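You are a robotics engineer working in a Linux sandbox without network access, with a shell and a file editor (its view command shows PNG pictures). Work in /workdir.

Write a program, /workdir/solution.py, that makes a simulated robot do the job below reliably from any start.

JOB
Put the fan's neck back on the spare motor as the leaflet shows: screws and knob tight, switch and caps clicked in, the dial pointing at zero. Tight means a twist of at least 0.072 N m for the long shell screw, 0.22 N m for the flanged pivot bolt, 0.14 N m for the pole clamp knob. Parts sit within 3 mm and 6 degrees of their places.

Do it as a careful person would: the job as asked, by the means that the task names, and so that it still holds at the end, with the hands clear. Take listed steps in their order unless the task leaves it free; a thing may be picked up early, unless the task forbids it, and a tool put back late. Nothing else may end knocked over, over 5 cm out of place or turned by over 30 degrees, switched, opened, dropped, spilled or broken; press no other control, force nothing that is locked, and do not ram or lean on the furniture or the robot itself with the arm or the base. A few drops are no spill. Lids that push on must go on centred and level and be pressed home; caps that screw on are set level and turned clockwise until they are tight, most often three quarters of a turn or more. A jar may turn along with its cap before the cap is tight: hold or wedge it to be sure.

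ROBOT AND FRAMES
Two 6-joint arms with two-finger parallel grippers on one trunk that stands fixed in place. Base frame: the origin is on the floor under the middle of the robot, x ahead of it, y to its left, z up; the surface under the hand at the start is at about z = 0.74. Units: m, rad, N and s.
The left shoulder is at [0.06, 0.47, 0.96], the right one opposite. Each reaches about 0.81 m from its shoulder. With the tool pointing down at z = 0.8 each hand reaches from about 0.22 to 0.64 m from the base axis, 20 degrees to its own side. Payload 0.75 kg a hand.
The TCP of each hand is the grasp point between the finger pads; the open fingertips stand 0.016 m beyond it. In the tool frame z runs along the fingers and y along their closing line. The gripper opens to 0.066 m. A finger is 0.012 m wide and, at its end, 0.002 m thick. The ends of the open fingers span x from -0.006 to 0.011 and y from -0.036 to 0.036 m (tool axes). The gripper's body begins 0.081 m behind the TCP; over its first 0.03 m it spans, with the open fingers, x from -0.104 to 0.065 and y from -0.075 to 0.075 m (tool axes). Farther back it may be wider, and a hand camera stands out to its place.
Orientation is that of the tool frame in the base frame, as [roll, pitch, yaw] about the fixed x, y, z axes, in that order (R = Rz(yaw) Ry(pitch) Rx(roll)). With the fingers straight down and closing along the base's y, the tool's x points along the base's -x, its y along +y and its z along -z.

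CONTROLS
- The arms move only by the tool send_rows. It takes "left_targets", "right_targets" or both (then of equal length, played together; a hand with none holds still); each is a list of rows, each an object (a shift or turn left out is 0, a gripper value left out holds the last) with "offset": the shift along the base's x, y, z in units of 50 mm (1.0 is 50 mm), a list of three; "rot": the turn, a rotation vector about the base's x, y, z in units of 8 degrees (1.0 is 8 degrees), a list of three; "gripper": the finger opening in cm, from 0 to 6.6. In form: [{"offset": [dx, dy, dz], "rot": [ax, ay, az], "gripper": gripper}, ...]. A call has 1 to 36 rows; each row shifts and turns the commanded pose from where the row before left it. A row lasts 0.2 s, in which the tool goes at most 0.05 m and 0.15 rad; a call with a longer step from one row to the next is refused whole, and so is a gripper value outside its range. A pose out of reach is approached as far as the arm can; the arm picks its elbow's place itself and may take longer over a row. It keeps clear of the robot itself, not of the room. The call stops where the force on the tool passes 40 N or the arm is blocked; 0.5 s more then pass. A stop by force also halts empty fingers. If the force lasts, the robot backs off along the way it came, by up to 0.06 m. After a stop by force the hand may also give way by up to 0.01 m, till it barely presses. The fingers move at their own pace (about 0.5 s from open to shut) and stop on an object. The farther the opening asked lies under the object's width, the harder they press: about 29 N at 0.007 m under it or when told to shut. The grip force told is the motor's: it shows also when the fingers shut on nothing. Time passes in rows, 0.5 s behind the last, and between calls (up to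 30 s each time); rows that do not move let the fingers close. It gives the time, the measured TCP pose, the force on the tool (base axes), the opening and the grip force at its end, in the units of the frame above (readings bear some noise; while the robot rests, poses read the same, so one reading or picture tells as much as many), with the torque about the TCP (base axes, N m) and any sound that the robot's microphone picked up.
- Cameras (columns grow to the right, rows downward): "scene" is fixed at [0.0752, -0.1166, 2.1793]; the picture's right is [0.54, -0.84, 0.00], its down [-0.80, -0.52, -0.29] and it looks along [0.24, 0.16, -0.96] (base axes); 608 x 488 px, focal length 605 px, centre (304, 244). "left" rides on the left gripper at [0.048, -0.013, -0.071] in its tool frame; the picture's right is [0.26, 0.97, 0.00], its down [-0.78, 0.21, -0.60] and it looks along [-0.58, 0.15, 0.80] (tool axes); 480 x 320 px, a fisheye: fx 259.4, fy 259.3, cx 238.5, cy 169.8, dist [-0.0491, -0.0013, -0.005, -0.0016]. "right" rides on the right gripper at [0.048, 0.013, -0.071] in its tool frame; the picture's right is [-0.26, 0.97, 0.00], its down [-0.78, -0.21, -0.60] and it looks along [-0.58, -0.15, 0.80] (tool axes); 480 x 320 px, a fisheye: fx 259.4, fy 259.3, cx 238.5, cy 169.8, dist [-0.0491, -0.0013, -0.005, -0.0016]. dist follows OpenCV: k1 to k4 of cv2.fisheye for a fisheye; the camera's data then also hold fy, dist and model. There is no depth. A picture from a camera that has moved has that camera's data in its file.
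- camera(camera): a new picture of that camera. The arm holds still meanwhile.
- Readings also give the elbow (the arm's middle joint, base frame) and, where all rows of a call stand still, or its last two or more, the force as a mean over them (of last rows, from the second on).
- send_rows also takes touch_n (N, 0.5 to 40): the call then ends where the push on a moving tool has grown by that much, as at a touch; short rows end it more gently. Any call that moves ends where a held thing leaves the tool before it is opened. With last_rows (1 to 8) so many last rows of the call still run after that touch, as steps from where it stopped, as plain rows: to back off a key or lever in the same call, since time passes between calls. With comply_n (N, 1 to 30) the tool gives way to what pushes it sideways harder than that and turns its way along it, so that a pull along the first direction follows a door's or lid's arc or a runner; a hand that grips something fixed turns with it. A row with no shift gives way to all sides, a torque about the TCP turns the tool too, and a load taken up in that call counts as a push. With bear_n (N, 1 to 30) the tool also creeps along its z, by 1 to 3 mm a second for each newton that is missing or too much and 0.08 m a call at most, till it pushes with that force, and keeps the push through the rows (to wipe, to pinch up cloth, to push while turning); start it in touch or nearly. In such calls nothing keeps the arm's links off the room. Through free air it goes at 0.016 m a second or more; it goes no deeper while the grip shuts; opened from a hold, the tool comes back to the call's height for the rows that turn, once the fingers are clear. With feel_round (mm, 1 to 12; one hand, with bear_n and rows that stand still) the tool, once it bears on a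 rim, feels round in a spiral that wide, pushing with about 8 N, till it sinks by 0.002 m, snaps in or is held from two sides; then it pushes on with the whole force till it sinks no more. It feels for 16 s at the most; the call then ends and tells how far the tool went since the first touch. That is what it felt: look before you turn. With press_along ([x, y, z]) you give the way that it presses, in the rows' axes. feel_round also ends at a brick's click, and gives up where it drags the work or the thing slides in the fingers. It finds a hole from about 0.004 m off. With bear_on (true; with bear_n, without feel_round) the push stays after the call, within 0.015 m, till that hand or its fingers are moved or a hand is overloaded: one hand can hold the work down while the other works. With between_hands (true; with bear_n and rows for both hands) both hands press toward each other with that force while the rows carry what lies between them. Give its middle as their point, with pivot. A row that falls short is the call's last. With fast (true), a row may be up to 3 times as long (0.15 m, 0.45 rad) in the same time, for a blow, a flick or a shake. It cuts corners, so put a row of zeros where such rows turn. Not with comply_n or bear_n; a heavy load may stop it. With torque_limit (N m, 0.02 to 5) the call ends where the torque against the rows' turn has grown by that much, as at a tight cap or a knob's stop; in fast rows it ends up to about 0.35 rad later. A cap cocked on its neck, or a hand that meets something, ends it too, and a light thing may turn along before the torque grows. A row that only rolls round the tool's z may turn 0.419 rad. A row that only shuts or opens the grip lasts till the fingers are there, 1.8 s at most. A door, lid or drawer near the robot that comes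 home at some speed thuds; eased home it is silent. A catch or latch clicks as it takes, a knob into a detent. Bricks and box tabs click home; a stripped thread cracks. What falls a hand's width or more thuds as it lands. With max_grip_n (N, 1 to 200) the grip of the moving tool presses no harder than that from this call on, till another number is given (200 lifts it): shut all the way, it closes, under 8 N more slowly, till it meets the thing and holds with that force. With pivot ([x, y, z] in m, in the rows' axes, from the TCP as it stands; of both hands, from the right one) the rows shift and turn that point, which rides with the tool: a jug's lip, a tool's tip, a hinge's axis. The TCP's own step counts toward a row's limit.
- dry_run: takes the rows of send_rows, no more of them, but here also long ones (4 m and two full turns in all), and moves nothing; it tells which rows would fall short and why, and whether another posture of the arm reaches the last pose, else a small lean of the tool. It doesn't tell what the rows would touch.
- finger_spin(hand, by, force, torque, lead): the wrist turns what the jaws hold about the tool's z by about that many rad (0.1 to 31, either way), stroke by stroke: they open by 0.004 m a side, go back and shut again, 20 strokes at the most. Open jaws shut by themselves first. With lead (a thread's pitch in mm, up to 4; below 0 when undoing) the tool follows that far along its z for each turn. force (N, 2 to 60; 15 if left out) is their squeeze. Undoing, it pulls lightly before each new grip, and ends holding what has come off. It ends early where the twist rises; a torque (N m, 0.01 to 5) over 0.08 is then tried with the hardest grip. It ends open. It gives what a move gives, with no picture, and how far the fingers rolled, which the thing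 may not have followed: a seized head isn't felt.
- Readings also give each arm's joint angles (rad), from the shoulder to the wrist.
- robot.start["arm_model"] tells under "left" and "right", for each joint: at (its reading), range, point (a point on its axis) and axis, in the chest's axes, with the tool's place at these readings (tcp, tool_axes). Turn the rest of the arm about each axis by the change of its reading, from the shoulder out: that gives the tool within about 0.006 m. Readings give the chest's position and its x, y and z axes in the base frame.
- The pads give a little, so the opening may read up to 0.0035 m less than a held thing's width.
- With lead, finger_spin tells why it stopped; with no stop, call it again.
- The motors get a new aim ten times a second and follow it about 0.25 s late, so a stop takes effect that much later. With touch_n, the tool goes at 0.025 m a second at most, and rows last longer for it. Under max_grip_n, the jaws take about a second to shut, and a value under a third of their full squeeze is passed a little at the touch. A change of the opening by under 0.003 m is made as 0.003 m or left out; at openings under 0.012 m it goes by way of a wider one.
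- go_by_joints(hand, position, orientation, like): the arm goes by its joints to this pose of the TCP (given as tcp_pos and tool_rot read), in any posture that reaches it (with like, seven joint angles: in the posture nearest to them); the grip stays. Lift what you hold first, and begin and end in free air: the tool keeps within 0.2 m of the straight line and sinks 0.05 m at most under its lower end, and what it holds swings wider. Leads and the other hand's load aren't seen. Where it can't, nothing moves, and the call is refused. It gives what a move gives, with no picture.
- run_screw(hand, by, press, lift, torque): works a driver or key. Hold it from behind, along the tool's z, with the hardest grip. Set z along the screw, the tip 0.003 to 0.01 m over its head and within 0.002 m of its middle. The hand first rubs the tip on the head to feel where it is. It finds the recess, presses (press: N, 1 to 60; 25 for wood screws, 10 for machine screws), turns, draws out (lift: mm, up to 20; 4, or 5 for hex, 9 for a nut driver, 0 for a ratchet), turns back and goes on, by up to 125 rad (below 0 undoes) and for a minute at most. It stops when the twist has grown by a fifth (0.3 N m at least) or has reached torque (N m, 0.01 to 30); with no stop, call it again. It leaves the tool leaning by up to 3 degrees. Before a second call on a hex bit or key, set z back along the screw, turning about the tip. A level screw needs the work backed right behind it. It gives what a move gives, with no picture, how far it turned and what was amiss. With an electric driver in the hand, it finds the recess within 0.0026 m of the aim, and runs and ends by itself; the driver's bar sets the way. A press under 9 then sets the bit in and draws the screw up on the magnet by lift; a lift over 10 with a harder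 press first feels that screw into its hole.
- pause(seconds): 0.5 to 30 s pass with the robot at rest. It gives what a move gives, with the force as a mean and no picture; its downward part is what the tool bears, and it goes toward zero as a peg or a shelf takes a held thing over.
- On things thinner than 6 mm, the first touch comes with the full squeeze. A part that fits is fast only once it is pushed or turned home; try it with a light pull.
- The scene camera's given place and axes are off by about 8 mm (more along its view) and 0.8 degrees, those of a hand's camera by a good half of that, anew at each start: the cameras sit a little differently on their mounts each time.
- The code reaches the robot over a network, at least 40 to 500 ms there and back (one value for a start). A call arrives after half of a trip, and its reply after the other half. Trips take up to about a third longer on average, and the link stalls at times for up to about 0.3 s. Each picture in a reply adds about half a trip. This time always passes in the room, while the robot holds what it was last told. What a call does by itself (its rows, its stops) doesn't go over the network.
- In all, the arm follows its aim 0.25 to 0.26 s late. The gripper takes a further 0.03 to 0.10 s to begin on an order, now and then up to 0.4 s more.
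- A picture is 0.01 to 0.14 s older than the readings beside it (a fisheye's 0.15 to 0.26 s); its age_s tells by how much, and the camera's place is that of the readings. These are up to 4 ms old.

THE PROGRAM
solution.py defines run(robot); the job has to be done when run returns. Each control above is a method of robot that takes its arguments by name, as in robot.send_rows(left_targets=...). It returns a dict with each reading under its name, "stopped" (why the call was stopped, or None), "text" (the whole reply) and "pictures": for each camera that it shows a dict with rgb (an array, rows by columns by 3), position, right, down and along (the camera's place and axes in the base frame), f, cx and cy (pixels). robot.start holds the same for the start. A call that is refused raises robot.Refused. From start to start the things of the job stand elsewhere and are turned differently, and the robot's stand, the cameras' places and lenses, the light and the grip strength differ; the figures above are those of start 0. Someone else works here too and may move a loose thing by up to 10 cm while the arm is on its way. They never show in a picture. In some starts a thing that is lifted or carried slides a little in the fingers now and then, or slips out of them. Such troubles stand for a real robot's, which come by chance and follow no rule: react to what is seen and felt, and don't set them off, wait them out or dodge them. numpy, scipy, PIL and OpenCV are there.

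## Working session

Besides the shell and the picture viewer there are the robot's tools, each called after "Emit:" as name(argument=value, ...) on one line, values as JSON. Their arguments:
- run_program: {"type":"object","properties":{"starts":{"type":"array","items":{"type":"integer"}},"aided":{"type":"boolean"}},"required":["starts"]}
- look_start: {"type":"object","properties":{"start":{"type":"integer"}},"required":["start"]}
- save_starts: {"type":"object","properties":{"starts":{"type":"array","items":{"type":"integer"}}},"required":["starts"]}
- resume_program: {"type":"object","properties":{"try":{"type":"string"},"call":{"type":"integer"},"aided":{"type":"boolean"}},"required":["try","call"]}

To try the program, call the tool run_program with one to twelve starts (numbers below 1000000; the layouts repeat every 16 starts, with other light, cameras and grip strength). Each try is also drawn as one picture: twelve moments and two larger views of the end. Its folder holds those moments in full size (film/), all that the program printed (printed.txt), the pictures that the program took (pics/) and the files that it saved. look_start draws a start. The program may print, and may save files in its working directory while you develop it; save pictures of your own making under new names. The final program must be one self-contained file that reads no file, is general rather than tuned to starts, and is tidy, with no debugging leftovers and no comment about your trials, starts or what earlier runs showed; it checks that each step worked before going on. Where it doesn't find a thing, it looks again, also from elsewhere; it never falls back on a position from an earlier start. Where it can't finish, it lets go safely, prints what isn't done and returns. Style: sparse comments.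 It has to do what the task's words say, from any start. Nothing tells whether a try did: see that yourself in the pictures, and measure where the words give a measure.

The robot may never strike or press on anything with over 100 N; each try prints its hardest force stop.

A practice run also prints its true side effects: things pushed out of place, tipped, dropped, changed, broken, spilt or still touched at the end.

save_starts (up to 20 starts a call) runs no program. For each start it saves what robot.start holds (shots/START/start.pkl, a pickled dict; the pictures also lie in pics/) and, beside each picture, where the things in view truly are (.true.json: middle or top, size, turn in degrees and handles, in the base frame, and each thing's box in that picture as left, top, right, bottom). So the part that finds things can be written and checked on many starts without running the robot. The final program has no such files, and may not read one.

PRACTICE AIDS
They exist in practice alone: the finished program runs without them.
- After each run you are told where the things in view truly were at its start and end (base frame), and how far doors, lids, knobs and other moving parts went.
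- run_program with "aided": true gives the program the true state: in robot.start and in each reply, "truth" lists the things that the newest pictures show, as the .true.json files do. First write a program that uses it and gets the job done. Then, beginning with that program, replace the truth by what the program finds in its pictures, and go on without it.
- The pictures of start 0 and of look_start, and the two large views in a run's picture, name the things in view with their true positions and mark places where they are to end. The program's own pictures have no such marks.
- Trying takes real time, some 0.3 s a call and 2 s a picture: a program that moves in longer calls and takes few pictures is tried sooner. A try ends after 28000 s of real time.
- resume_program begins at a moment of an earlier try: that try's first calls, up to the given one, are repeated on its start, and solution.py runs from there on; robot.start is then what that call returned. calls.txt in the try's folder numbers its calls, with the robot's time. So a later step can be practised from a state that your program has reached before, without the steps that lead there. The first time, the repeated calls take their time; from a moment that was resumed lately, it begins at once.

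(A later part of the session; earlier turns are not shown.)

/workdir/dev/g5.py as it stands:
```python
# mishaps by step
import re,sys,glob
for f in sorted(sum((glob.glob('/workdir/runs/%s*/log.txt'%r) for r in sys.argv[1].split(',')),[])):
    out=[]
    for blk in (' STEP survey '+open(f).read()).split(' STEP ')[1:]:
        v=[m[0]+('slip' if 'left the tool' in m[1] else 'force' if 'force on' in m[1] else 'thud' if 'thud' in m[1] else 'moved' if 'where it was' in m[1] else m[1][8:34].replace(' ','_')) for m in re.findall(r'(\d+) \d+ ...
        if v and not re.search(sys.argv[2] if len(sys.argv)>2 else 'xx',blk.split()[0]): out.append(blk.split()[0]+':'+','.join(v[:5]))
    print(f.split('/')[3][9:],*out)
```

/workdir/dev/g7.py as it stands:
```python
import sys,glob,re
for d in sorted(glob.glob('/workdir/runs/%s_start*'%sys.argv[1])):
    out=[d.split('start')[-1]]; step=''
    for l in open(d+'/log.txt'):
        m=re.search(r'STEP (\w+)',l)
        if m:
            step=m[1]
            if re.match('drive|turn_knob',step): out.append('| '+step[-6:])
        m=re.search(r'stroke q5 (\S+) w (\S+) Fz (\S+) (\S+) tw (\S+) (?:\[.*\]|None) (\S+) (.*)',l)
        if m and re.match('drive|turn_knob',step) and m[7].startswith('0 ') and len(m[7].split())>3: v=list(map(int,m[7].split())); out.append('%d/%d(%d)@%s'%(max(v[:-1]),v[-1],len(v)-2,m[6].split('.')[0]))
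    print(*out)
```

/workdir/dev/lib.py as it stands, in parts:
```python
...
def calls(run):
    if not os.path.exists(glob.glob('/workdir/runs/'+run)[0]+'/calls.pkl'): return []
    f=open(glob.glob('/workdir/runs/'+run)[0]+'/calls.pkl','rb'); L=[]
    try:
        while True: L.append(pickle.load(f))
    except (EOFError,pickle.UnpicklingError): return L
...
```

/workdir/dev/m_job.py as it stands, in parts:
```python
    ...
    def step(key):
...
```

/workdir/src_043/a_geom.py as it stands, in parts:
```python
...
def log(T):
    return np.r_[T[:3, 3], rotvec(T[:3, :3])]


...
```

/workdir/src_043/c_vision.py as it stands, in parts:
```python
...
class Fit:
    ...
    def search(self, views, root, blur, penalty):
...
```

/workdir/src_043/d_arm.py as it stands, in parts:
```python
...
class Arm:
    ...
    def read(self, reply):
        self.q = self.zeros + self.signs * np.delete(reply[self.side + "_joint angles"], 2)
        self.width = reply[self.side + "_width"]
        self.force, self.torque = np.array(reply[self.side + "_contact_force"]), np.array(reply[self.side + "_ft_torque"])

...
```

Emit:
run_program(starts=[236,252,211,227,206,222,198,245,199,205,202,193], aided=true)

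```text
start 236: the program ran to its end; ended at 2321 s after 1715 calls; force stops 0; side effects: none; picture: runs/043_start236/film.png
truly, at the start (base frame, m): toothed tilt ring middle [0.296, -0.024, 0.744], turned 44.0 degrees; lower neck shell middle [0.416, 0.333, 0.757], turned -118.0 degrees; black capacitor middle [0.49, -0.031, 0.755], turned -98.0 degrees; orange terminal block middle [0.303, 0.2, 0.752], turned 54.0 degrees; black pole sleeve middle [0.628, 0.032, 0.756], turned -171.0 degrees; upper neck shell middle [0.361, 0.579, 0.758], turned -83.0 degrees; red fibre washer middle [0.38, -0.013, 0.742], turned -93.0 degrees; rotary speed switch middle [0.498, 0.118, 0.754], turned 153.0 degrees; flanged pivot bolt middle [0.321, 0.035, 0.749], turned -100.0 degrees; grey pivot cap middle [0.442, -0.158, 0.747], turned -41.0 degrees; pointer dial middle [0.404, -0.072, 0.751], turned -119.0 degrees; rubber cord bush middle [0.403, -0.266, 0.749], turned -106.0 degrees; pole clamp knob middle [0.638, -0.11, 0.753], turned -64.0 degrees; yellow cross screwdriver middle [0.519, -0.175, 0.848], turned 83.0 degrees
truly, at the end (base frame, m): lower neck shell middle [0.429, 0.18, 0.803], turned -90.0 degrees; upper neck shell middle [0.409, 0.18, 0.834], turned -90.0 degrees; rotary speed switch middle [0.438, 0.18, 0.827], turned -89.0 degrees; long shell screw middle [0.438, 0.215, 0.827], turned -115.0 degrees; long shell screw middle [0.438, 0.145, 0.827], turned -137.0 degrees; grey pivot cap middle [0.51, 0.18, 0.823], turned 50.0 degrees; pointer dial middle [0.438, 0.18, 0.858], turned -84.0 degrees; rubber cord bush middle [0.467, 0.18, 0.856], turned -45.0 degrees; pole clamp knob middle [0.358, 0.18, 0.85], turned 0.0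 degrees; new propeller middle [0.368, -0.566, 0.757], turned -40.0 degrees; yellow cross screwdriver middle [0.52, -0.173, 0.848], turned 96.0 degrees; leaflet middle [0.656, 0.563, 0.873], turned -88.0 degrees; cracked propeller middle [0.458, -0.879, 0.874], turned -70.0 degrees

start 252: the program ran to its end; ended at 2037 s after 1364 calls; force stops 0; side effects: none; picture: runs/043_start252/film.png
truly, at the start (base frame, m): toothed tilt ring middle [0.296, -0.024, 0.744], turned 44.0 degrees; lower neck shell middle [0.416, 0.333, 0.757], turned -118.0 degrees; black capacitor middle [0.49, -0.031, 0.755], turned -98.0 degrees; orange terminal block middle [0.303, 0.2, 0.752], turned 54.0 degrees; black pole sleeve middle [0.628, 0.032, 0.756], turned -171.0 degrees; upper neck shell middle [0.361, 0.579, 0.758], turned -83.0 degrees; red fibre washer middle [0.38, -0.013, 0.742], turned -93.0 degrees; rotary speed switch middle [0.498, 0.118, 0.754], turned 153.0 degrees; long shell screw middle [0.555, 0.008, 0.766], turned -90.0 degrees; long shell screw middle [0.555, -0.02, 0.766], turned -90.0 degrees; flanged pivot bolt middle [0.321, 0.035, 0.749], turned -100.0 degrees; grey pivot cap middle [0.442, -0.158, 0.747], turned -41.0 degrees; pointer dial middle [0.404, -0.072, 0.751], turned -119.0 degrees; rubber cord bush middle [0.403, -0.266, 0.749], turned -106.0 degrees; pole clamp knob middle [0.638, -0.11, 0.753], turned -64.0 degrees; yellow cross screwdriver middle [0.519, -0.175, 0.848], turned 83.0 degrees
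truly, at the end (base frame, m): toothed tilt ring middle [0.51, 0.181, 0.802], turned 105.0 degrees; lower neck shell middle [0.429, 0.179, 0.803], turned -90.0 degrees; black pole sleeve middle [0.364, 0.179, 0.816], turned 90.0 degrees; upper neck shell middle [0.409, 0.179, 0.834], turned -90.0 degrees; rotary speed switch middle [0.438, 0.179, 0.827], turned -89.0 degrees; long shell screw middle [0.438, 0.214, 0.827], turned -113.0 degrees; long shell screw middle [0.438, 0.144, 0.827], turned -151.0 degrees; grey pivot cap middle [0.51, 0.18, 0.823], turned 50.0 degrees; pointer dial middle [0.438, 0.179, 0.858], turned -90.0 degrees; rubber cord bush middle [0.467, 0.179, 0.856], turned -45.0 degrees; pole clamp knob middle [0.358, 0.178, 0.85], turned 0.0 degrees; new propeller middle [0.368, -0.566, 0.757], turned -40.0 degrees; black guard pin middle [0.391, -0.76, 0.876], turned -90.0 degrees; yellow cross screwdriver middle [0.519, -0.176, 0.848], turned 80.0 degrees; leaflet middle [0.656, 0.563, 0.873], turned -88.0 degrees

start 211: the program ran to its end; ended at 2222 s after 1419 calls; force stops 0; side effects: none; picture: runs/043_start211/film.png
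truly, at the start (base frame, m): toothed tilt ring middle [0.46, -0.199, 0.744], turned -86.0 degrees; lower neck shell middle [0.344, 0.428, 0.757], turned 116.0 degrees; black capacitor middle [0.279, 0.221, 0.755], turned -24.0 degrees; orange terminal block middle [0.409, 0.213, 0.752], turned -40.0 degrees; black pole sleeve middle [0.391, 0.043, 0.756], turned -176.0 degrees; upper neck shell middle [0.313, 0.626, 0.758], turned 71.0 degrees; red fibre washer middle [0.23, 0.034, 0.742], turned -117.0 degrees; rotary speed switch middle [0.426, 0.125, 0.754], turned 141.0 degrees; long shell screw middle [0.505, 0.108, 0.766], turned -90.0 degrees; long shell screw middle [0.505, 0.08, 0.766], turned -90.0 degrees; flanged pivot bolt middle [0.525, -0.015, 0.747], turned -140.0 degrees; grey pivot cap middle [0.384, -0.057, 0.747], turned -66.0 degrees; pointer dial middle [0.46, 0.033, 0.751], turned -77.0 degrees; rubber cord bush middle [0.297, 0.071, 0.749], turned 103.0 degrees; pole clamp knob middle [0.587, 0.036, 0.753], turned -15.0 degrees; yellow cross screwdriver middle [0.469, -0.075, 0.848], turned 83.0 degrees
truly, at the end (base frame, m): toothed tilt ring middle [0.46, 0.28, 0.802], turned 4.0 degrees; lower neck shell middle [0.379, 0.279, 0.803], turned -90.0 degrees; black pole sleeve middle [0.314, 0.279, 0.816], turned -90.0 degrees; upper neck shell middle [0.359, 0.279, 0.834], turned -90.0 degrees; long shell screw middle [0.388, 0.314, 0.827], turned -104.0 degrees; long shell screw middle [0.388, 0.244, 0.827], turned -145.0 degrees; grey pivot cap middle [0.46, 0.28, 0.823], turned -6.0 degrees; pointer dial middle [0.388, 0.279, 0.858], turned -93.0 degrees; rubber cord bush middle [0.417, 0.279, 0.856], turned 132.0 degrees; pole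 clamp knob middle [0.308, 0.279, 0.85], turned 1.0 degrees; new propeller middle [0.318, -0.466, 0.757], turned -40.0 degrees; cracked propeller middle [0.408, -0.779, 0.874], turned -70.0 degrees; small rear guard middle [0.415, -0.77, 0.855], turned -90.0 degrees; small guard nut middle [0.405, -0.77, 0.842], turned -90.0 degrees; leaflet middle [0.613, 0.643, 0.873], turned -92.0 degrees; black guard pin middle [0.532, -0.77, 0.876], turned -90.0 degrees

start 227: the program ran to its end; ended at 1686 s after 1365 calls; force stops 0; side effects: none; picture: runs/043_start227/film.png
truly, at the start (base frame, m): toothed tilt ring middle [0.46, -0.199, 0.744], turned -86.0 degrees; lower neck shell middle [0.344, 0.428, 0.757], turned 116.0 degrees; black capacitor middle [0.279, 0.221, 0.755], turned -24.0 degrees; orange terminal block middle [0.409, 0.213, 0.752], turned -40.0 degrees; black pole sleeve middle [0.391, 0.043, 0.756], turned -176.0 degrees; upper neck shell middle [0.313, 0.626, 0.758], turned 71.0 degrees; red fibre washer middle [0.23, 0.034, 0.742], turned -117.0 degrees; rotary speed switch middle [0.426, 0.125, 0.754], turned 141.0 degrees; long shell screw middle [0.505, 0.108, 0.766], turned -90.0 degrees; long shell screw middle [0.505, 0.08, 0.766], turned -90.0 degrees; flanged pivot bolt middle [0.525, -0.015, 0.747], turned -140.0 degrees; grey pivot cap middle [0.384, -0.057, 0.747], turned -66.0 degrees; pointer dial middle [0.46, 0.033, 0.751], turned -77.0 degrees; rubber cord bush middle [0.297, 0.071, 0.749], turned 103.0 degrees; pole clamp knob middle [0.587, 0.036, 0.753], turned -15.0 degrees; yellow cross screwdriver middle [0.469, -0.075, 0.848], turned 83.0 degrees
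truly, at the end (base frame, m): toothed tilt ring middle [0.46, 0.281, 0.802], turned 3.0 degrees; lower neck shell middle [0.379, 0.28, 0.803], turned -90.0 degrees; upper neck shell middle [0.359, 0.279, 0.834], turned -90.0 degrees; long shell screw middle [0.388, 0.314, 0.827], turned -84.0 degrees; long shell screw middle [0.388, 0.244, 0.827], turned -36.0 degrees; grey pivot cap middle [0.46, 0.28, 0.823], turned -6.0 degrees; pointer dial middle [0.388, 0.279, 0.858], turned -93.0 degrees; rubber cord bush middle [0.417, 0.278, 0.856], turned 131.0 degrees; pole clamp knob middle [0.308, 0.279, 0.85], turned -45.0 degrees; new propeller middle [0.318, -0.466, 0.757], turned -40.0 degrees; cracked propeller middle [0.408, -0.779, 0.874], turned -70.0 degrees; small rear guard middle [0.415, -0.77, 0.855], turned -90.0 degrees; leaflet middle [0.613, 0.643, 0.873], turned -92.0 degrees; black guard pin middle [0.532, -0.77, 0.876], turned -90.0 degrees; black guard pin middle [0.342, -0.88, 0.876], turned -90.0 degrees

start 206: the program ran to its end; ended at 3526 s after 2270 calls; force stops 0; side effects: none; picture: runs/043_start206/film.png
truly, at the start (base frame, m): toothed tilt ring middle [0.347, -0.323, 0.744], turned 141.0 degrees; lower neck shell middle [0.423, 0.301, 0.757], turned 161.0 degrees; black capacitor middle [0.568, 0.009, 0.755], turned 92.0 degrees; orange terminal block middle [0.289, 0.163, 0.752], turned 127.0 degrees; black pole sleeve middle [0.448, -0.385, 0.756], turned 113.0 degrees; upper neck shell middle [0.472, 0.559, 0.758], turned -120.0 degrees; red fibre washer middle [0.443, -0.14, 0.742], turned -83.0 degrees; rotary speed switch middle [0.473, 0.048, 0.754], turned -173.0 degrees; flanged pivot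 bolt middle [0.405, -0.259, 0.747], turned -166.0 degrees; grey pivot cap middle [0.268, -0.076, 0.747], turned -19.0 degrees; pointer dial middle [0.424, -0.085, 0.751], turned -84.0 degrees; pole clamp knob middle [0.65, -0.16, 0.753], turned 57.0 degrees; yellow cross screwdriver middle [0.519, -0.225, 0.848], turned 83.0 degrees
truly, at the end (base frame, m): toothed tilt ring middle [0.51, 0.13, 0.802], turned -114.0 degrees; lower neck shell middle [0.429, 0.13, 0.803], turned -90.0 degrees; upper neck shell middle [0.409, 0.13, 0.834], turned -90.0 degrees; rotary speed switch middle [0.476, 0.07, 0.756], turned 138.0 degrees; long shell screw middle [0.438, 0.165, 0.827], turned -140.0 degrees; grey pivot cap middle [0.51, 0.13, 0.823], turned 42.0 degrees; pointer dial middle [0.44, 0.131, 0.857], turned -88.0 degrees; rubber cord bush middle [0.467, 0.13, 0.856], turned 146.0 degrees; pole clamp knob middle [0.358, 0.13, 0.85], turned -14.0 degrees; new propeller middle [0.368, -0.616, 0.757], turned -40.0 degrees; yellow cross screwdriver middle [0.519, -0.223, 0.848], turned 92.0 degrees; black guard pin middle [0.391, -0.81, 0.876], turned -90.0 degrees
FAILED switch the switch can't be found
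FAILED dial the dial sits in its place but doesn't click

start 222: the program ran to its end; ended at 2414 s after 1597 calls; force stops 0; side effects: none; picture: runs/043_start222/film.png
truly, at the start (base frame, m): toothed tilt ring middle [0.347, -0.323, 0.744], turned 141.0 degrees; lower neck shell middle [0.423, 0.301, 0.757], turned 161.0 degrees; black capacitor middle [0.568, 0.009, 0.755], turned 92.0 degrees; orange terminal block middle [0.289, 0.163, 0.752], turned 127.0 degrees; black pole sleeve middle [0.448, -0.385, 0.756], turned 113.0 degrees; upper neck shell middle [0.472, 0.559, 0.758], turned -120.0 degrees; red fibre washer middle [0.443, -0.14, 0.742], turned -83.0 degrees; rotary speed switch middle [0.473, 0.048, 0.754], turned -173.0 degrees; flanged pivot bolt middle [0.405, -0.259, 0.747], turned -166.0 degrees; grey pivot cap middle [0.268, -0.076, 0.747], turned -19.0 degrees; pointer dial middle [0.424, -0.085, 0.751], turned -84.0 degrees; rubber cord bush middle [0.519, 0.004, 0.749], turned 130.0 degrees; pole clamp knob middle [0.65, -0.16, 0.753], turned 57.0 degrees; yellow cross screwdriver middle [0.519, -0.225, 0.848], turned 83.0 degrees
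truly, at the end (base frame, m): toothed tilt ring middle [0.51, 0.13, 0.802], turned -116.0 degrees; lower neck shell middle [0.429, 0.131, 0.803], turned -91.0 degrees; black pole sleeve middle [0.363, 0.132, 0.816], turned -91.0 degrees; upper neck shell middle [0.409, 0.131, 0.834], turned -91.0 degrees; long shell screw middle [0.439, 0.165, 0.827], turned -167.0 degrees; grey pivot cap middle [0.51, 0.13, 0.823], turned 42.0 degrees; pointer dial middle [0.438, 0.13, 0.858], turned -91.0 degrees; rubber cord bush middle [0.467, 0.13, 0.856], turned 131.0 degrees; pole clamp knob middle [0.358, 0.131, 0.85], turned -15.0 degrees; new propeller middle [0.368, -0.616, 0.757], turned -40.0 degrees; yellow cross screwdriver middle [0.519, -0.223, 0.848], turned 62.0 degrees; black guard pin middle [0.391, -0.81, 0.876], turned -90.0 degrees

start 198: the program ran to its end; ended at 1875 s after 1421 calls; force stops 0; side effects: none; picture: runs/043_start198/film.png
truly, at the start (base frame, m): toothed tilt ring middle [0.316, 0.069, 0.744], turned -115.0 degrees; lower neck shell middle [0.372, 0.451, 0.757], turned 100.0 degrees; black capacitor middle [0.268, 0.267, 0.755], turned -115.0 degrees; orange terminal block middle [0.455, -0.203, 0.752], turned 57.0 degrees; black pole sleeve middle [0.525, 0.158, 0.756], turned -43.0 degrees; upper neck shell middle [0.394, 0.613, 0.758], turned -6.0 degrees; red fibre washer middle [0.229, 0.064, 0.742], turned -56.0 degrees; rotary speed switch middle [0.416, 0.143, 0.754], turned -143.0 degrees; long shell screw middle [0.505, 0.108, 0.766], turned -90.0 degrees; flanged pivot bolt middle [0.514, -0.055, 0.747], turned -165.0 degrees; grey pivot cap middle [0.362, -0.182, 0.747], turned 143.0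 degrees; pointer dial middle [0.409, 0.031, 0.751], turned -112.0 degrees; rubber cord bush middle [0.297, 0.158, 0.755], turned 26.0 degrees; pole clamp knob middle [0.443, 0.029, 0.759], turned -131.0 degrees; yellow cross screwdriver middle [0.469, -0.075, 0.848], turned 83.0 degrees
truly, at the end (base frame, m): toothed tilt ring middle [0.46, 0.28, 0.802], turned -55.0 degrees; lower neck shell middle [0.379, 0.281, 0.803], turned -91.0 degrees; upper neck shell middle [0.36, 0.281, 0.834], turned -91.0 degrees; long shell screw middle [0.389, 0.316, 0.827], turned -92.0 degrees; grey pivot cap middle [0.46, 0.28, 0.823], turned -156.0 degrees; pointer dial middle [0.388, 0.281, 0.858], turned -90.0 degrees; rubber cord bush middle [0.418, 0.28, 0.856], turned 54.0 degrees; pole clamp knob middle [0.309, 0.282, 0.85], turned -91.0 degrees; black guard pin middle [0.342, -0.66, 0.876], turned -90.0 degrees; new propeller middle [0.318, -0.466, 0.757], turned -40.0 degrees; cracked propeller middle [0.409, -0.779, 0.874], turned -70.0 degrees; small rear guard middle [0.415, -0.77, 0.855], turned -90.0 degrees; small guard nut middle [0.405, -0.77, 0.842], turned -90.0 degrees; black guard pin middle [0.532, -0.77, 0.876], turned -90.0 degrees; leaflet middle [0.656, 0.647, 0.873], turned -102.0 degrees

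start 245: the program ran to its end; ended at 1974 s after 1528 calls; force stops 0; side effects: none; picture: runs/043_start245/film.png
truly, at the start (base frame, m): toothed tilt ring middle [0.304, -0.081, 0.744], turned 172.0 degrees; lower neck shell middle [0.396, 0.304, 0.757], turned -92.0 degrees; black capacitor middle [0.427, -0.306, 0.755], turned 100.0 degrees; orange terminal block middle [0.515, 0.048, 0.752], turned 177.0 degrees; black pole sleeve middle [0.31, 0.212, 0.756], turned 105.0 degrees; upper neck shell middle [0.43, 0.453, 0.758], turned 58.0 degrees; red fibre washer middle [0.322, -0.14, 0.747], turned -113.0 degrees; rotary speed switch middle [0.474, -0.047, 0.754], turned 62.0 degrees; flanged pivot bolt middle [0.376, 0.124, 0.757], turned -104.0 degrees; grey pivot cap middle [0.399, -0.101, 0.747], turned -168.0 degrees; pointer dial middle [0.435, -0.234, 0.751], turned -80.0 degrees; rubber cord bush middle [0.483, -0.139, 0.749], turned -112.0 degrees; pole clamp knob middle [0.632, -0.196, 0.753], turned 147.0 degrees; yellow cross screwdriver middle [0.519, -0.225, 0.848], turned 83.0 degrees
truly, at the end (base frame, m): toothed tilt ring middle [0.51, 0.13, 0.802], turned -128.0 degrees; lower neck shell middle [0.429, 0.131, 0.803], turned -91.0 degrees; black pole sleeve middle [0.363, 0.132, 0.816], turned 89.0 degrees; upper neck shell middle [0.409, 0.131, 0.834], turned -91.0 degrees; long shell screw middle [0.438, 0.166, 0.827], turned -147.0 degrees; long shell screw middle [0.437, 0.096, 0.827], turned -30.0 degrees; grey pivot cap middle [0.51, 0.13, 0.823], turned -107.0 degrees; pointer dial middle [0.438, 0.131, 0.858], turned -92.0 degrees; rubber cord bush middle [0.467, 0.13, 0.856], turned -56.0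 degrees; pole clamp knob middle [0.358, 0.132, 0.85], turned 132.0 degrees; new propeller middle [0.368, -0.616, 0.757], turned -40.0 degrees; yellow cross screwdriver middle [0.52, -0.226, 0.848], turned 89.0 degrees; black guard pin middle [0.391, -0.81, 0.876], turned -90.0 degrees

start 199: the program ran to its end; ended at 1867 s after 1476 calls; force stops 1, the hardest at 44 N; side effects: none; picture: runs/043_start199/film.png
truly, at the start (base frame, m): toothed tilt ring middle [0.298, 0.03, 0.744], turned -64.0 degrees; lower neck shell middle [0.412, 0.389, 0.757], turned 90.0 degrees; black capacitor middle [0.454, -0.03, 0.755], turned -50.0 degrees; orange terminal block middle [0.441, 0.087, 0.752], turned 76.0 degrees; black pole sleeve middle [0.396, 0.021, 0.756], turned 86.0 degrees; upper neck shell middle [0.439, 0.626, 0.758], turned -145.0 degrees; red fibre washer middle [0.271, -0.096, 0.742], turned -62.0 degrees; rotary speed switch middle [0.518, 0.112, 0.754], turned 90.0 degrees; long shell screw middle [0.555, 0.058, 0.766], turned -90.0 degrees; long shell screw middle [0.555, 0.03, 0.766], turned -90.0 degrees; flanged pivot bolt middle [0.408, 0.101, 0.755], turned -7.0 degrees; grey pivot cap middle [0.361, -0.043, 0.747], turned -80.0 degrees; pointer dial middle [0.458, -0.167, 0.751], turned 1.0 degrees; rubber cord bush middle [0.289, 0.131, 0.749], turned -165.0 degrees; pole clamp knob middle [0.644, -0.033, 0.753], turned 115.0 degrees; yellow cross screwdriver middle [0.519, -0.125, 0.848], turned 83.0 degrees
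truly, at the end (base frame, m): toothed tilt ring middle [0.51, 0.23, 0.802], turned -3.0 degrees; lower neck shell middle [0.429, 0.231, 0.803], turned -91.0 degrees; upper neck shell middle [0.409, 0.232, 0.834], turned -91.0 degrees; long shell screw middle [0.439, 0.266, 0.827], turned -106.0 degrees; grey pivot cap middle [0.51, 0.23, 0.823], turned -35.0 degrees; pointer dial middle [0.438, 0.231, 0.858], turned -91.0 degrees; rubber cord bush middle [0.467, 0.23, 0.856], turned -143.0 degrees; pole clamp knob middle [0.358, 0.233, 0.85], turned 133.0 degrees; new propeller middle [0.368, -0.516, 0.757], turned -40.0 degrees; black guard pin middle [0.391, -0.71, 0.876], turned -90.0 degrees; cracked propeller middle [0.458, -0.829, 0.874], turned -70.0 degrees; small rear guard middle [0.465, -0.82, 0.855], turned -90.0 degrees; small guard nut middle [0.455, -0.82, 0.842], turned -90.0 degrees; yellow cross screwdriver middle [0.52, -0.125, 0.848], turned 97.0 degrees

start 205: the program ran to its end; ended at 2480 s after 1641 calls; force stops 0; side effects: none; picture: runs/043_start205/film.png
truly, at the start (base frame, m): toothed tilt ring middle [0.695, -0.307, 0.744], turned -5.0 degrees; lower neck shell middle [0.494, 0.167, 0.757], turned -82.0 degrees; black capacitor middle [0.384, -0.395, 0.755], turned 152.0 degrees; orange terminal block middle [0.328, 0.12, 0.752], turned 139.0 degrees; black pole sleeve middle [0.663, -0.205, 0.756], turned -48.0 degrees; upper neck shell middle [0.404, 0.382, 0.758], turned 144.0 degrees; red fibre washer middle [0.334, -0.329, 0.742], turned -103.0 degrees; rotary speed switch middle [0.484, -0.085, 0.754], turned -2.0 degrees; flanged pivot bolt middle [0.66, -0.267, 0.747], turned -81.0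 degrees; grey pivot cap middle [0.385, -0.244, 0.747], turned 70.0 degrees; pointer dial middle [0.5, -0.264, 0.751], turned 38.0 degrees; rubber cord bush middle [0.521, -0.136, 0.749], turned 126.0 degrees; pole clamp knob middle [0.482, -0.19, 0.753], turned 154.0 degrees; yellow cross screwdriver middle [0.519, -0.325, 0.848], turned 83.0 degrees
truly, at the end (base frame, m): toothed tilt ring middle [0.51, 0.03, 0.802], turned -10.0 degrees; lower neck shell middle [0.429, 0.031, 0.803], turned -91.0 degrees; upper neck shell middle [0.409, 0.032, 0.834], turned -91.0 degrees; rotary speed switch middle [0.438, 0.031, 0.827], turned -91.0 degrees; long shell screw middle [0.438, 0.066, 0.827], turned -48.0 degrees; long shell screw middle [0.437, -0.004, 0.827], turned -92.0 degrees; grey pivot cap middle [0.51, 0.03, 0.823], turned -35.0 degrees; pointer dial middle [0.438, 0.031, 0.858], turned -90.0 degrees; rubber cord bush middle [0.467, 0.031, 0.856], turned -136.0 degrees; pole clamp knob middle [0.358, 0.033, 0.85], turned 179.0 degrees; yellow cross screwdriver middle [0.52, -0.326, 0.848], turned 90.0 degrees; new propeller middle [0.368, -0.716, 0.757], turned -40.0 degrees

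start 202: the program ran to its end; ended at 2134 s after 1599 calls; force stops 0; side effects: none; picture: runs/043_start202/film.png
truly, at the start (base frame, m): toothed tilt ring middle [0.445, -0.339, 0.744], turned 69.0 degrees; lower neck shell middle [0.355, 0.249, 0.757], turned 26.0 degrees; black capacitor middle [0.615, -0.196, 0.755], turned 129.0 degrees; orange terminal block middle [0.478, -0.075, 0.752], turned 114.0 degrees; black pole sleeve middle [0.635, -0.059, 0.756], turned 90.0 degrees; upper neck shell middle [0.431, 0.461, 0.758], turned 110.0 degrees; red fibre washer middle [0.267, -0.186, 0.742], turned -80.0 degrees; rotary speed switch middle [0.467, -0.017, 0.754], turned -23.0 degrees; long shell screw middle [0.555, -0.092, 0.766], turned -90.0 degrees; flanged pivot bolt middle [0.324, -0.081, 0.747], turned 3.0 degrees; grey pivot cap middle [0.323, -0.328, 0.747], turned 98.0 degrees; pointer dial middle [0.467, -0.172, 0.751], turned -6.0 degrees; rubber cord bush middle [0.417, -0.097, 0.749], turned -174.0 degrees; pole clamp knob middle [0.596, -0.257, 0.753], turned 165.0 degrees; yellow cross screwdriver middle [0.519, -0.275, 0.848], turned 83.0 degrees
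truly, at the end (base frame, m): toothed tilt ring middle [0.51, 0.081, 0.802], turned -6.0 degrees; lower neck shell middle [0.429, 0.081, 0.803], turned -91.0 degrees; upper neck shell middle [0.409, 0.081, 0.834], turned -91.0 degrees; long shell screw middle [0.439, 0.116, 0.827], turned -12.0 degrees; grey pivot cap middle [0.51, 0.08, 0.823], turned -158.0 degrees; pointer dial middle [0.438, 0.081, 0.858], turned -91.0 degrees; rubber cord bush middle [0.467, 0.08, 0.856], turned -134.0 degrees; pole clamp knob middle [0.358, 0.083, 0.85], turned 132.0 degrees; new propeller middle [0.368, -0.666, 0.757], turned -40.0 degrees; yellow cross screwdriver middle [0.522, -0.276, 0.848], turned 106.0 degrees; leaflet middle [0.674, 0.445, 0.873], turned -82.0 degrees; black guard pin middle [0.391, -0.86, 0.876], turned -90.0 degrees

start 193: the program ran to its end; ended at 2392 s after 1488 calls; force stops 0; side effects: none; picture: runs/043_start193/film.png
truly, at the start (base frame, m): toothed tilt ring middle [0.448, -0.105, 0.744], turned -165.0 degrees; lower neck shell middle [0.401, 0.296, 0.757], turned -85.0 degrees; black capacitor middle [0.558, 0.041, 0.755], turned 132.0 degrees; orange terminal block middle [0.471, 0.212, 0.752], turned 23.0 degrees; black pole sleeve middle [0.307, 0.102, 0.756], turned -17.0 degrees; upper neck shell middle [0.347, 0.461, 0.758], turned 145.0 degrees; red fibre washer middle [0.292, -0.098, 0.742], turned -89.0 degrees; rotary speed switch middle [0.479, -0.04, 0.771], turned -48.0 degrees; flanged pivot bolt middle [0.35, -0.188, 0.747], turned -29.0 degrees; grey pivot cap middle [0.451, -0.181, 0.747], turned 92.0 degrees; pointer dial middle [0.366, -0.121, 0.751], turned -176.0 degrees; rubber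 cord bush middle [0.457, 0.025, 0.749], turned -122.0 degrees; pole clamp knob middle [0.592, -0.212, 0.753], turned -6.0 degrees; yellow cross screwdriver middle [0.519, -0.225, 0.848], turned 83.0 degrees
truly, at the end (base frame, m): toothed tilt ring middle [0.511, 0.13, 0.802], turned -82.0 degrees; lower neck shell middle [0.43, 0.132, 0.803], turned -91.0 degrees; upper neck shell middle [0.409, 0.132, 0.834], turned -91.0 degrees; long shell screw middle [0.439, 0.166, 0.827], turned -130.0 degrees; grey pivot cap middle [0.51, 0.13, 0.823], turned 148.0 degrees; pointer dial middle [0.438, 0.131, 0.858], turned -91.0 degrees; rubber cord bush middle [0.467, 0.131, 0.856], turned -118.0 degrees; pole clamp knob middle [0.358, 0.132, 0.85], turned -46.0 degrees; new propeller middle [0.368, -0.616, 0.757], turned -40.0 degrees; yellow cross screwdriver middle [0.521, -0.226, 0.848], turned 93.0 degrees; black guard pin middle [0.392, -0.81, 0.876], turned -90.0 degrees; leaflet middle [0.663, 0.468, 0.873], turned -89.0 degrees
```

```bash
cd /workdir/dev; export OMP_NUM_THREADS=1 OPENBLAS_NUM_THREADS=1; python g5.py 043 | cut -c1-260; python g7.py 043 | cut -c1-200; W=200 ./L 043_start236 "STEP dial" "STEP end" | grep -v "^   \|sink\|picture"
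```

```text
193 ring:78moved turn_screw2:617slip turn_bolt:882slip,895slip
198 terminal:219moved knob:1200the_clamp_knob_doesn't_lie
199 knob:1207force,1223the_clamp_knob_doesn't_lie
202 turn_screw2:706slip turn_bolt:1126slip
205 sleeve:276moved turn_screw2:634slip turn_bolt:1047slip
206 switch:204slip,237something_is_in_the_hand's,420the_switch_can't_be_found,602the_switch_can't_be_found,786the_switch_can't_be_found bolt:1483the_pivot_bolt_isn't_in_th dial:2265ial_the_dial_sits_in_its_p
211 knob:1177moved
222 bolt:985slip
227 turn_bolt:973slip
236 washer:951slip
245 upper:434moved
252 sleeve:371slip
193 | screw1 23/15(8)@-130 | screw2 34/18(11)@-130 | e_bolt 11/2(13)@39 13/7(13)@-138 43/44(9)@142 | n_knob 15/10(21)@-59 12/0(20)@2 43/41(6)@-46
198 | screw1 26/25(9)@-93 | screw2 24/18(8)@-99 | e_bolt 42/40(5)@140 | n_knob 16/0(22)@-102 17/12(23)@-43 44/43(6)@-91
199 | screw1 24/23(10)@-106 | screw2 24/17(11)@-32 | e_bolt 43/43(6)@-169 | n_knob 13/14(19)@120 14/7(20)@177 57/37(10)@133
202 | screw1 21/20(7)@-10 | screw2 7/1(5)@42 7/-1(5)@36 25/20(11)@-61 | e_bolt 44/1(19)@116 57/45(4)@108 | n_knob 11/-1(19)@117 10/0(19)@171 50/41(7)@132
205 | screw1 25/20(10)@-48 | screw2 24/23(15)@-87 33/37(4)@-48 | e_bolt 57/37(19)@-150 | n_knob 10/4(20)@172 12/4(21)@-133 45/40(6)@179
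206 | screw1 22/11(9)@-140 | screw2 25/23(12)@-175 | e_bolt 46/39(8)@91 | n_knob 19/7(23)@28 14/8(23)@82 50/37(10)@-14
211 | screw1 11/-6(6)@-88 23/18(8)@-104 | screw2 22/15(10)@-144 | e_bolt 48/46(9)@169 | n_knob 15/0(21)@-22 16/2(22)@34 46/31(5)@1
222 | screw1 24/28(9)@-167 | screw2 28/20(13)@-153 | e_bolt 46/42(6)@91 | n_knob 18/3(22)@34 19/6(23)@96 65/65(11)@-15
227 | screw1 27/23(9)@-84 | screw2 24/21(9)@-36 | e_bolt 45/44(9)@154 | n_knob 13/5(21)@-72 19/6(22)@-20 38/46(5)@-46
236 | screw1 25/22(9)@-115 | screw2 23/24(9)@-136 | e_bolt 46/44(5)@39 | n_knob 14/-2(21)@-7 13/0(21)@47 53/55(9)@0
245 | screw1 25/19(9)@-147 | screw2 26/18(10)@-30 | e_bolt 45/42(6)@-178 | n_knob 15/4(21)@123 15/9(21)@-169 41/39(8)@132
252 | screw1 23/18(7)@-113 | screw2 24/26(10)@-151 | e_bolt 44/40(5)@116 | n_knob 12/8(20)@-8 14/7(20)@55 42/46(7)@0
1681 2282s STEP dial real 2470 cpu 164
1681 2282s route dial 0.71 left direct tilt 23 slope 0 w 34 open 41
1684 2288s refine dial n 308 score 0.39 moved -0.3,-0.3,-0.4 0.1,-0.0,0.9 est-true 0.6,-0.1,0.7 tilt 0/0 yaw 61/-119.0
1692 2295s gripped -0.6,-1.0,-2.9 rot 0.2,-0.0,-0.1 F -9.8,14.9,3.9 w 32.4 z 18.6
1694 2297s grasp dial n 271 score 0.27 moved 0.5,-0.3,-0.5 0.4,-0.8,-0.7 est-true 0.7,-0.2,0.1 tilt 1/0 yaw 61/-118.0
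1697 2301s grasp dial n 267 score 0.25 moved -0.1,-0.3,-0.9 1.2,-1.3,-0.9 est-true 0.7,0.8,1.1 tilt 2/1 yaw 90/-85.0
1697 2301s refine upper shell n 263 score 0.51 moved -0.1,1.7,0.2 0.1,-0.1,-0.1 est-true -0.5,0.1,0.5 tilt 0/0 yaw 1/-90.0
1705 2308s inserted 1.3,-0.0,1.4 rot -0.2,-0.2,-0.1 F -2.1,0.2,8.2 w 32.2 z 128.1
1708 2311s TEXT heard: snap
1709 2312s inserted 1.9,0.3,0.6 rot 0.0,-0.4,-0.2 F 0.8,-2.9,8.5 w 32.2 z 127.3
1713 2317s RESULT dial est-true -0.6,0.3,0.5 tilt 0/0 yaw 91/-84.0
1715 2320s STEP end real 2519 cpu 165
```

```bash
cd /workdir/dev; W=200 ./L 043_start206 "STEP lower" "STEP terminal" | grep -v "^   \|sink\|picture" | head -70
```

```text
144 269s STEP lower real 330 cpu 45
144 269s route lower shell 0.08 left direct tilt 0 slope 0 w 39 open 46
147 278s refine lower shell n 1778 score 0.60 moved 0.8,-0.4,0.1 -0.2,0.1,-0.0 est-true 0.9,-0.1,-0.4 tilt 0/0 yaw -109/161.0
155 286s gripped -0.5,-0.4,-0.3 rot -0.1,0.1,-0.1 F -2.2,1.1,3.2 w 38.2 z 40.2
157 288s grasp lower shell n 1426 score 0.57 moved 0.2,-0.9,-0.1 -0.1,-0.2,0.3 est-true -0.3,0.2,-0.9 tilt 1/0 yaw -109/161.0
160 294s grasp lower shell n 1429 score 0.52 moved -0.0,0.0,-0.1 -0.1,0.1,0.0 est-true 0.8,0.7,-0.9 tilt 0/0 yaw 0/-90.0
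174 308s inserted 0.3,0.5,-0.5 rot 0.2,0.1,-0.3 F -0.4,0.6,10.5 w 38.2 z 86.6
179 314s refine lower shell n 1792 score 0.59 moved -0.1,0.2,-0.2 -0.0,-0.2,-0.4 est-true 0.3,0.2,-0.5 tilt 0/0 yaw -0/-90.0
179 314s refine lower shell n 1792 score 0.59 moved -0.1,0.2,-0.2 -0.0,-0.2,-0.4 est-true 0.3,0.2,-0.5 tilt 0/0 yaw -0/-90.0
179 314s RESULT lower est-true 0.5,0.0,-0.3 tilt 0/0 yaw 0/-90.0
179 314s STEP switch real 377 cpu 49
179 314s route switch 1.74 left via tilt 25 slope -9 w 28 open 37
183 326s refine switch n 210 score 0.46 moved -0.4,0.8,-0.2 0.1,0.1,-1.8 est-true -0.3,0.6,0.7 tilt 90/90 yaw -97/-173.0
184 328s gripped -0.1,-0.8,0.5 rot -0.2,0.1,0.2 F 2.4,-3.9,4.9 w 34.9 z 50.8
185 329s gripped -0.4,-0.4,0.6 rot -0.2,0.1,0.3 F -0.1,0.2,3.5 w 34.9 z 45.9
192 335s gripped -0.4,-0.7,-1.6 rot -0.2,0.1,-0.0 F 7.4,-9.1,-2.0 w 34.9 z 38.8
194 336s gripped -0.4,-0.0,-0.2 rot 0.0,0.1,-0.3 F -6.5,10.7,-1.6 w 34.9 z 35.3
203 344s gripped -1.9,0.8,-3.3 rot 0.1,0.4,0.1 F -1.7,2.3,2.2 w 27.5 z 22.3
204 347s TEXT stopped in row 7 (left hand): the held thing left the tool; the commanded pose is now the measured one
205 347s TROUBLE the left arm was stopped
222 388s rack 0.17 63
229 403s route switch 3.06 right via tilt 35 slope 16 w 28 open 35
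232 414s refine switch n 269 score 0.29 moved -0.0,0.4,0.0 0.2,0.4,-0.4 est-true 0.7,0.3,-1.0 tilt 107/107 yaw -90/136.0
237 421s TROUBLE something is in the hand's way
251 453s rack 0.44 140
296 562s rack 0.39 126
296 562s rack 0.51 119
371 726s rack 0.34 180
371 726s rack 0.33 135
420 853s TROUBLE the switch can't be found
434 881s rack 0.48 125
486 1011s rack 0.39 135
486 1011s rack 0.41 152
560 1165s rack 0.51 156
560 1165s rack 0.53 138
602 1281s TROUBLE the switch can't be found
617 1317s rack 0.40 128
670 1438s rack 0.32 113
670 1438s rack 0.34 146
745 1605s rack 0.27 157
745 1605s rack 0.37 85
786 1710s TROUBLE the switch can't be found
786 1710s FAILED switch the switch can't be found
789 1716s RESULT switch est-true -37.9,60.2,70.3 tilt 0/116 yaw -90/138.0
789 1716s STEP terminal real 1487 cpu 310
```

```bash
cd /workdir/dev; export OMP_NUM_THREADS=1 OPENBLAS_NUM_THREADS=1; cat > z8.py <<'E'
import glob,re,os
for d in sorted(glob.glob('/workdir/runs/03[5-9]_*')+glob.glob('/workdir/runs/04*')):
    if not os.path.exists(d+'/log.txt'): continue
    L=open(d+'/log.txt').read().splitlines(); step=''; C=open(d+'/calls.txt').read().splitlines() if os.path.exists(d+'/calls.txt') else []
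    out=[]
    for i,l in enumerate(L):
        m=re.search(r'STEP (\w+)',l)
        if m: step=m.group(1)
        if 'held thing left' in l and not step.startswith('turn'):
            n=re.search(r'(\d+) (\d+)s TEXT stopped in row (\d+)',l)
            prev=re.sub(r'.*Fz-?\d*;','',L[i-1]).split()
            out.append('%s@%s(%ss) row %s after %s'%(step,n.group(1),n.group(2),n.group(3),' '.join(prev[:1]+prev[2:3])) if n else step+'?')
    mv=[l for l in L if "isn't where it was" in l]
    s=int(d.split('start')[1])
    print(os.path.basename(d),'L%d'%(s%16),'moved',len(mv),'|',' | '.join(out))
E
python z8.py | grep -v "| $" | cut -c1-220; python z8.py | wc -l
```

```text
035_start102 L6 moved 1 | bolt@795(1088s) row 4 after 794 gripped
035_start109 L13 moved 2 | lower@132(300s) row 4 after 131 grasp
035_start97 L1 moved 0 | lower@153(290s) row 4 after 152 grasp
035_start98 L2 moved 0 | lower@123(236s) row 3 after 122 grasp
037_start112 L0 moved 0 | screw2?
037_start113 L1 moved 0 | bush@1370(1758s) row 5 after 1369 gripped
037_start122 L10 moved 1 | lower@161(286s) row 4 after 160 grasp | lower@184(316s) row 5 after 183 gripped
038_start128 L0 moved 0 | ring?
038_start129 L1 moved 0 | bolt?
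038_start140 L12 moved 0 | lower@161(319s) row 1 after 160 gripped
040_start161 L1 moved 0 | ring? | lower@207(394s) row 3 after 206 gripped
040_start163 L3 moved 0 | sleeve@531(870s) row 5 after 530 gripped | upper@597(992s) row 10 after 596 grasp
040_start172 L12 moved 7 | sleeve@306(461s) row 3 after 305 grasp | upper@439(668s) row 17 after 438 grasp
040_start173 L13 moved 1 | bolt@1097(1510s) row 5 after 1095 TROUBLE
041_start170 L10 moved 0 | upper@450(770s) row 4 after 449 grasp
041_start180 L4 moved 0 | drop@526(968s) row 4 after 523 gripped
041_start188 L12 moved 4 | washer@810(1181s) row 3 after 809 gripped | washer?
041_start189 L13 moved 0 | upper@314(481s) row 5 after 313 grasp
042_start183 L7 moved 4 | lower@138(231s) row 5 after 137 gripped | lower@167(282s) row 12 after 166 grasp
042_start185 L9 moved 0 | upper@379(570s) row 4 after 378 gripped
042_start186 L10 moved 0 | washer@939(1242s) row 1 after 936 settled
042_start190 L14 moved 0 | switch@252(378s) row 4 after 251 grasp | bolt@1318(1699s) row 1 after 1316 settled
042_start195 L3 moved 0 | bolt@928(1345s) row 2 after 921 settled
042_start220 L12 moved 0 | lower@119(268s) row 3 after 118 grasp
043_start206 L14 moved 0 | switch@204(347s) row 7 after 203 gripped
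043_start222 L14 moved 0 | bolt@985(1522s) row 3 after 984 gripped
043_start236 L12 moved 0 | washer@951(1356s) row 12 after 950 grasp
043_start252 L12 moved 0 | sleeve@371(619s) row 6 after 370 gripped
95
```

```bash
cd /workdir; diff -r src src_043 && echo same; cat dev/hooks.py | cut -c1-330
```

```text
same


import pickle,time,os,traceback,re
np.set_printoptions(linewidth=220,suppress=True,precision=1)
cv2.setNumThreads(1)
class Spy:
    def __init__(s,r,n=0): s.r=r; s.start=r.start; s.Refused=r.Refused; s.n=n; s.last=r.start; s.truth=r.start.get('truth'); s.f=open('calls.pkl','wb'); pickle.dump((n,'start',{},r.start),s.f)
    def merge(s,new):
        if new: s.truth=[t for t in s.truth or [] if t['name'] not in [u['name'] for u in new]]+list(new)
    def __getattr__(s,name):
        if name.startswith('__'): raise AttributeError(name)
        def call(**k):
            if time.time()-T0>CFG.get('limit',2400) or s.n-CFG.get('mark',s.n)>CFG.get('calls',260): raise SystemExit('limit')
            r=getattr(s.r,name)(**k); s.n+=1; s.merge(r.get('truth'))
            pickle.dump((s.n,name,k,{a:b for a,b in r.items() if a!='truth' or name=='camera'}),s.f)
            if 'clock' in r:
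                s.last=r; t=[l for l in r['text'].split('\n') if l and not re.match(r'(head pan|left_|right_|chest|clock|truth|stops so|left joints allow|right joints allow)',l)]
                if t: say('TEXT',*t)
            return r
        return call
LOGF=None; SPY=None; JOB=None; T0=time.time()
def fmt(v): return ','.join('%.1f'%x for x in np.ravel(v))
def say(*w):
    print(SPY.n,'%.0fs'%SPY.last['clock'],*[fmt(x) if isinstance(x,np.ndarray) else '%.2f'%x if isinstance(x,float) else x for x in w],file=LOGF,flush=True)
def crop(p,part,T,name,others=()):
    X=apply(inv(p.T)@T,part.shape.middle[None]); k=min(6,150/(max(part.shape.radius*1.1,0.03)/norm(X)*260)); c=p.project(X)[0]
    M=np.array([[-k,0,150+k*c[0]],[0,-k,150+k*c[1]]]); im=cv2.warpAffine(p.rgb[:,:,::-1].copy(),M,(300,300),flags=cv2.INTER_CUBIC); E=p.visible(part.shape,T,list(others),3)
    for q in (p.trace(E,T)[0]@M[:,:2].T+M[:,2] if len(E) else ()): cv2.circle(im,tuple(np.round(q*8).astype(int)),5,(255,255,0),-1,cv2.LINE_AA,3)
    cv2.putText(im,'%d %s'%(SPY.n,name),(3,14),0,0.5,(0,255,0),1); cv2.imwrite('ov/%04d_%s.jpg'%(SPY.n,name.replace(' ','_')),im)
def true_of(part):
    if not SPY.truth: return None
    if part is JOB.driver: return [t for t in SPY.truth if 'driver' in t['name']]
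    key=[k for k,p in JOB.parts.items() if p is part][0]; c=[t for t in SPY.truth if NAMES.get(t['name'],'screw' if 'shell screw' in t['name'] else '')==key.rstrip('12')]
    return c
def off_truth(part,T):
    c=true_of(part)
    if not c: return ''
    m=apply(true_bench(SPY.truth)@inv(JOB.bench.T)@T,part.shape.middle); t=min(c,key=lambda t:norm(m-t['centre']))
    return 'est-true %s tilt %.0f/%s yaw %.0f/%s'%(fmt((m-t['centre'])*1000),angle(T[:3,2],EZ),t['tilt'],heading(T[:3,0]),t['yaw'])
def note(what,*a):
    if what in('refine','grasp'):
        part,pics,fit=a[:3]; T=a[3] if len(a)>3 else part.T; m=part.shape.middle
        say(what,part.name,'n',fit.count,'score',fit.score,'moved',(apply(fit.T,m)-apply(T,m))*1000,rotvec(fit.T[:3,:3]@T[:3,:3].T)/DEG,off_truth(part,fit.T),*a[4:])
        crop(pics[-1],part,fit.T,what+' '+part.name,JOB.things(part))
    elif what in('settled','gripped','sink','press','inserted'):
        arm,T,pt=a; d=apply(arm.tool,pt)-apply(T,pt); j=arm.jacobian(arm.q,pt)[:3,1]
        if what=='settled': d[:2]-=j[:2]/j[2]*d[2]
        if what in('sink','press'): return print('   %s %s Fz%.0f;'%(what[0],fmt(d*1000) if what=='sink' else '%.1f'%((arm.tool[2,3]-TABLE)*1000),arm.force[2]),end='',file=LOGF)
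        say(what,d*1000,'rot',rotvec(arm.tool[:3,:3]@T[:3,:3].T)/DEG,'F',arm.force,'w %.1f z %.1f'%(arm.width*1000,(arm.tool[2,3]-TABLE)*1000))
    elif what=='shot': CFG.get('extra') and crop(a[0].picture(),a[1],a[1].T,'shot '+a[1].name,JOB.things(a[1]))
    elif what in('found','fingers','screw'): pass
    elif what=='route':
        part,take,stops=a; say(what,part.name,float(take.cost),*([take.arm.side,'via' if stops else 'direct','tilt %.0f slope %.0f w %.0f open %.0f'%(angle(take.tool[:3,2],-EZ),take.tool[2,1]/DEG,part.widths[take.grip]*1e3,take.opening*1e3)] if take.arm else []))
    elif what=='key': CFG['key']=a[0]
    elif what=='snapshot': snapshot(a[0])
    elif what=='stroke':
        arm,pt=a[:2]; a=(0,*a); key=CFG['key']; part=JOB.parts[key]; c=true_of(part); t=min(c,key=lambda t:norm((true_bench(SPY.truth)@inv(JOB.bench.T)@part.T)[:3,3]-t['centre'])) if c else {}
        say(what,'q5 %.2f w %.1f Fz %.0f'%(arm.q[5],arm.width*1000,arm.force[2]),(apply(arm.tool,pt)-apply(JOB.seat_of(key),EZ*SEATS[key].thread.head))*1000,'tw %.2f'%arm.twist(),t.get('centre'),t.get('yaw'),*[' '.join('%d'%round(x) for x in v) for v in a[3:]])
    elif what=='picture':
        arm=a[0]
        if CFG.get('extra') and arm.held is not None:
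            p=arm.picture(); crop(p,arm.held,arm.tool@arm.grasp,'at '+arm.held.name,JOB.things()); say('held',off_truth(arm.held,arm.tool@arm.grasp))
    else: say(what,*a)
ARMKEYS=('errors','doubt','sightings','aim','way','lag','grasp','span')
def snapshot(key):
    J=JOB; pickle.dump(dict(n=SPY.n,start=SPY.start,truth=SPY.truth,bench=J.bench.T,driver=J.driver.T,memo=(J.meeting,J.collar_grip,{k:p.wound for k,p in J.parts.items()}),leaflet=J.leaflet.T,busy=J.arms.index(J.busy or J.arms[0]),parts={k:(p.T,p.sure,p.fitted) for k,p in J.parts.items()},arms=[{k:getattr(a,k) for k in ARMKEYS} 
    CFG['mark']=SPY.n; say('STEP',key,'real %.0f cpu %.0f'%(time.time()-T0,time.process_time()))
def _locked(old):
    import fcntl,ctypes
    def new(self,pictures,*a):
        with open('/tmp/locate%d.lock'%(os.getpid()%2),'w') as f:
            fcntl.flock(f,fcntl.LOCK_EX); r=old(self,pictures,*a)
            for p in (pictures if isinstance(pictures,list) else a[0]): p.maps={}
            ctypes.CDLL(None).malloc_trim(0); return r
    return new
for _n in('locate','register'): setattr(Search,_n,_locked(getattr(Search,_n)))
def begin(robot):
    global LOGF,SPY,JOB
    CFG.update(CFG.get('by',{}).get(int(os.getcwd().split('start')[-1].split('_')[0]),{}))
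    os.makedirs('ov',exist_ok=True); LOGF=open('log.txt','w'); SPY=Spy(robot)
    if CFG.get('state'):
        S=pickle.load(open('/workdir/runs/%s/state_%s.pkl'%CFG['state'],'rb')); SPY.start=S['start']; SPY.n=S['n']; SPY.truth=S.get('truth'); SPY.merge(robot.start.get('truth'))
    JOB=Job(SPY)
    if CFG.get('state'):
        JOB.bench.T=S['bench']; JOB.driver.T=S.get('driver',JOB.bench.T@DRIVER_HOLE)
        JOB.leaflet.T,JOB.leaflet.sure,JOB.busy=S['leaflet'],True,JOB.arms[S['busy']]
        for k,v in S['parts'].items(): JOB.parts[k].T,JOB.parts[k].sure,JOB.parts[k].fitted=v
        for a,d in zip(JOB.arms,S['arms']): a.__dict__.update(d); a.read(robot.start)
        for a,h in zip(JOB.arms,S['held']): a.held=dict(JOB.parts,driver=JOB.driver)[h[0]] if h else None
        if len(S.get('memo') or ())==3:
            JOB.meeting,JOB.collar_grip,w=S['memo']
            for k in w: JOB.parts[k].wound=w[k]
    return JOB
def run(robot):
    job=begin(robot)
    try: main(job)
    except (Exception,SystemExit): say(traceback.format_exc()); print(traceback.format_exc()[-200:])
    snapshot('end'); SPY.f.close()
```

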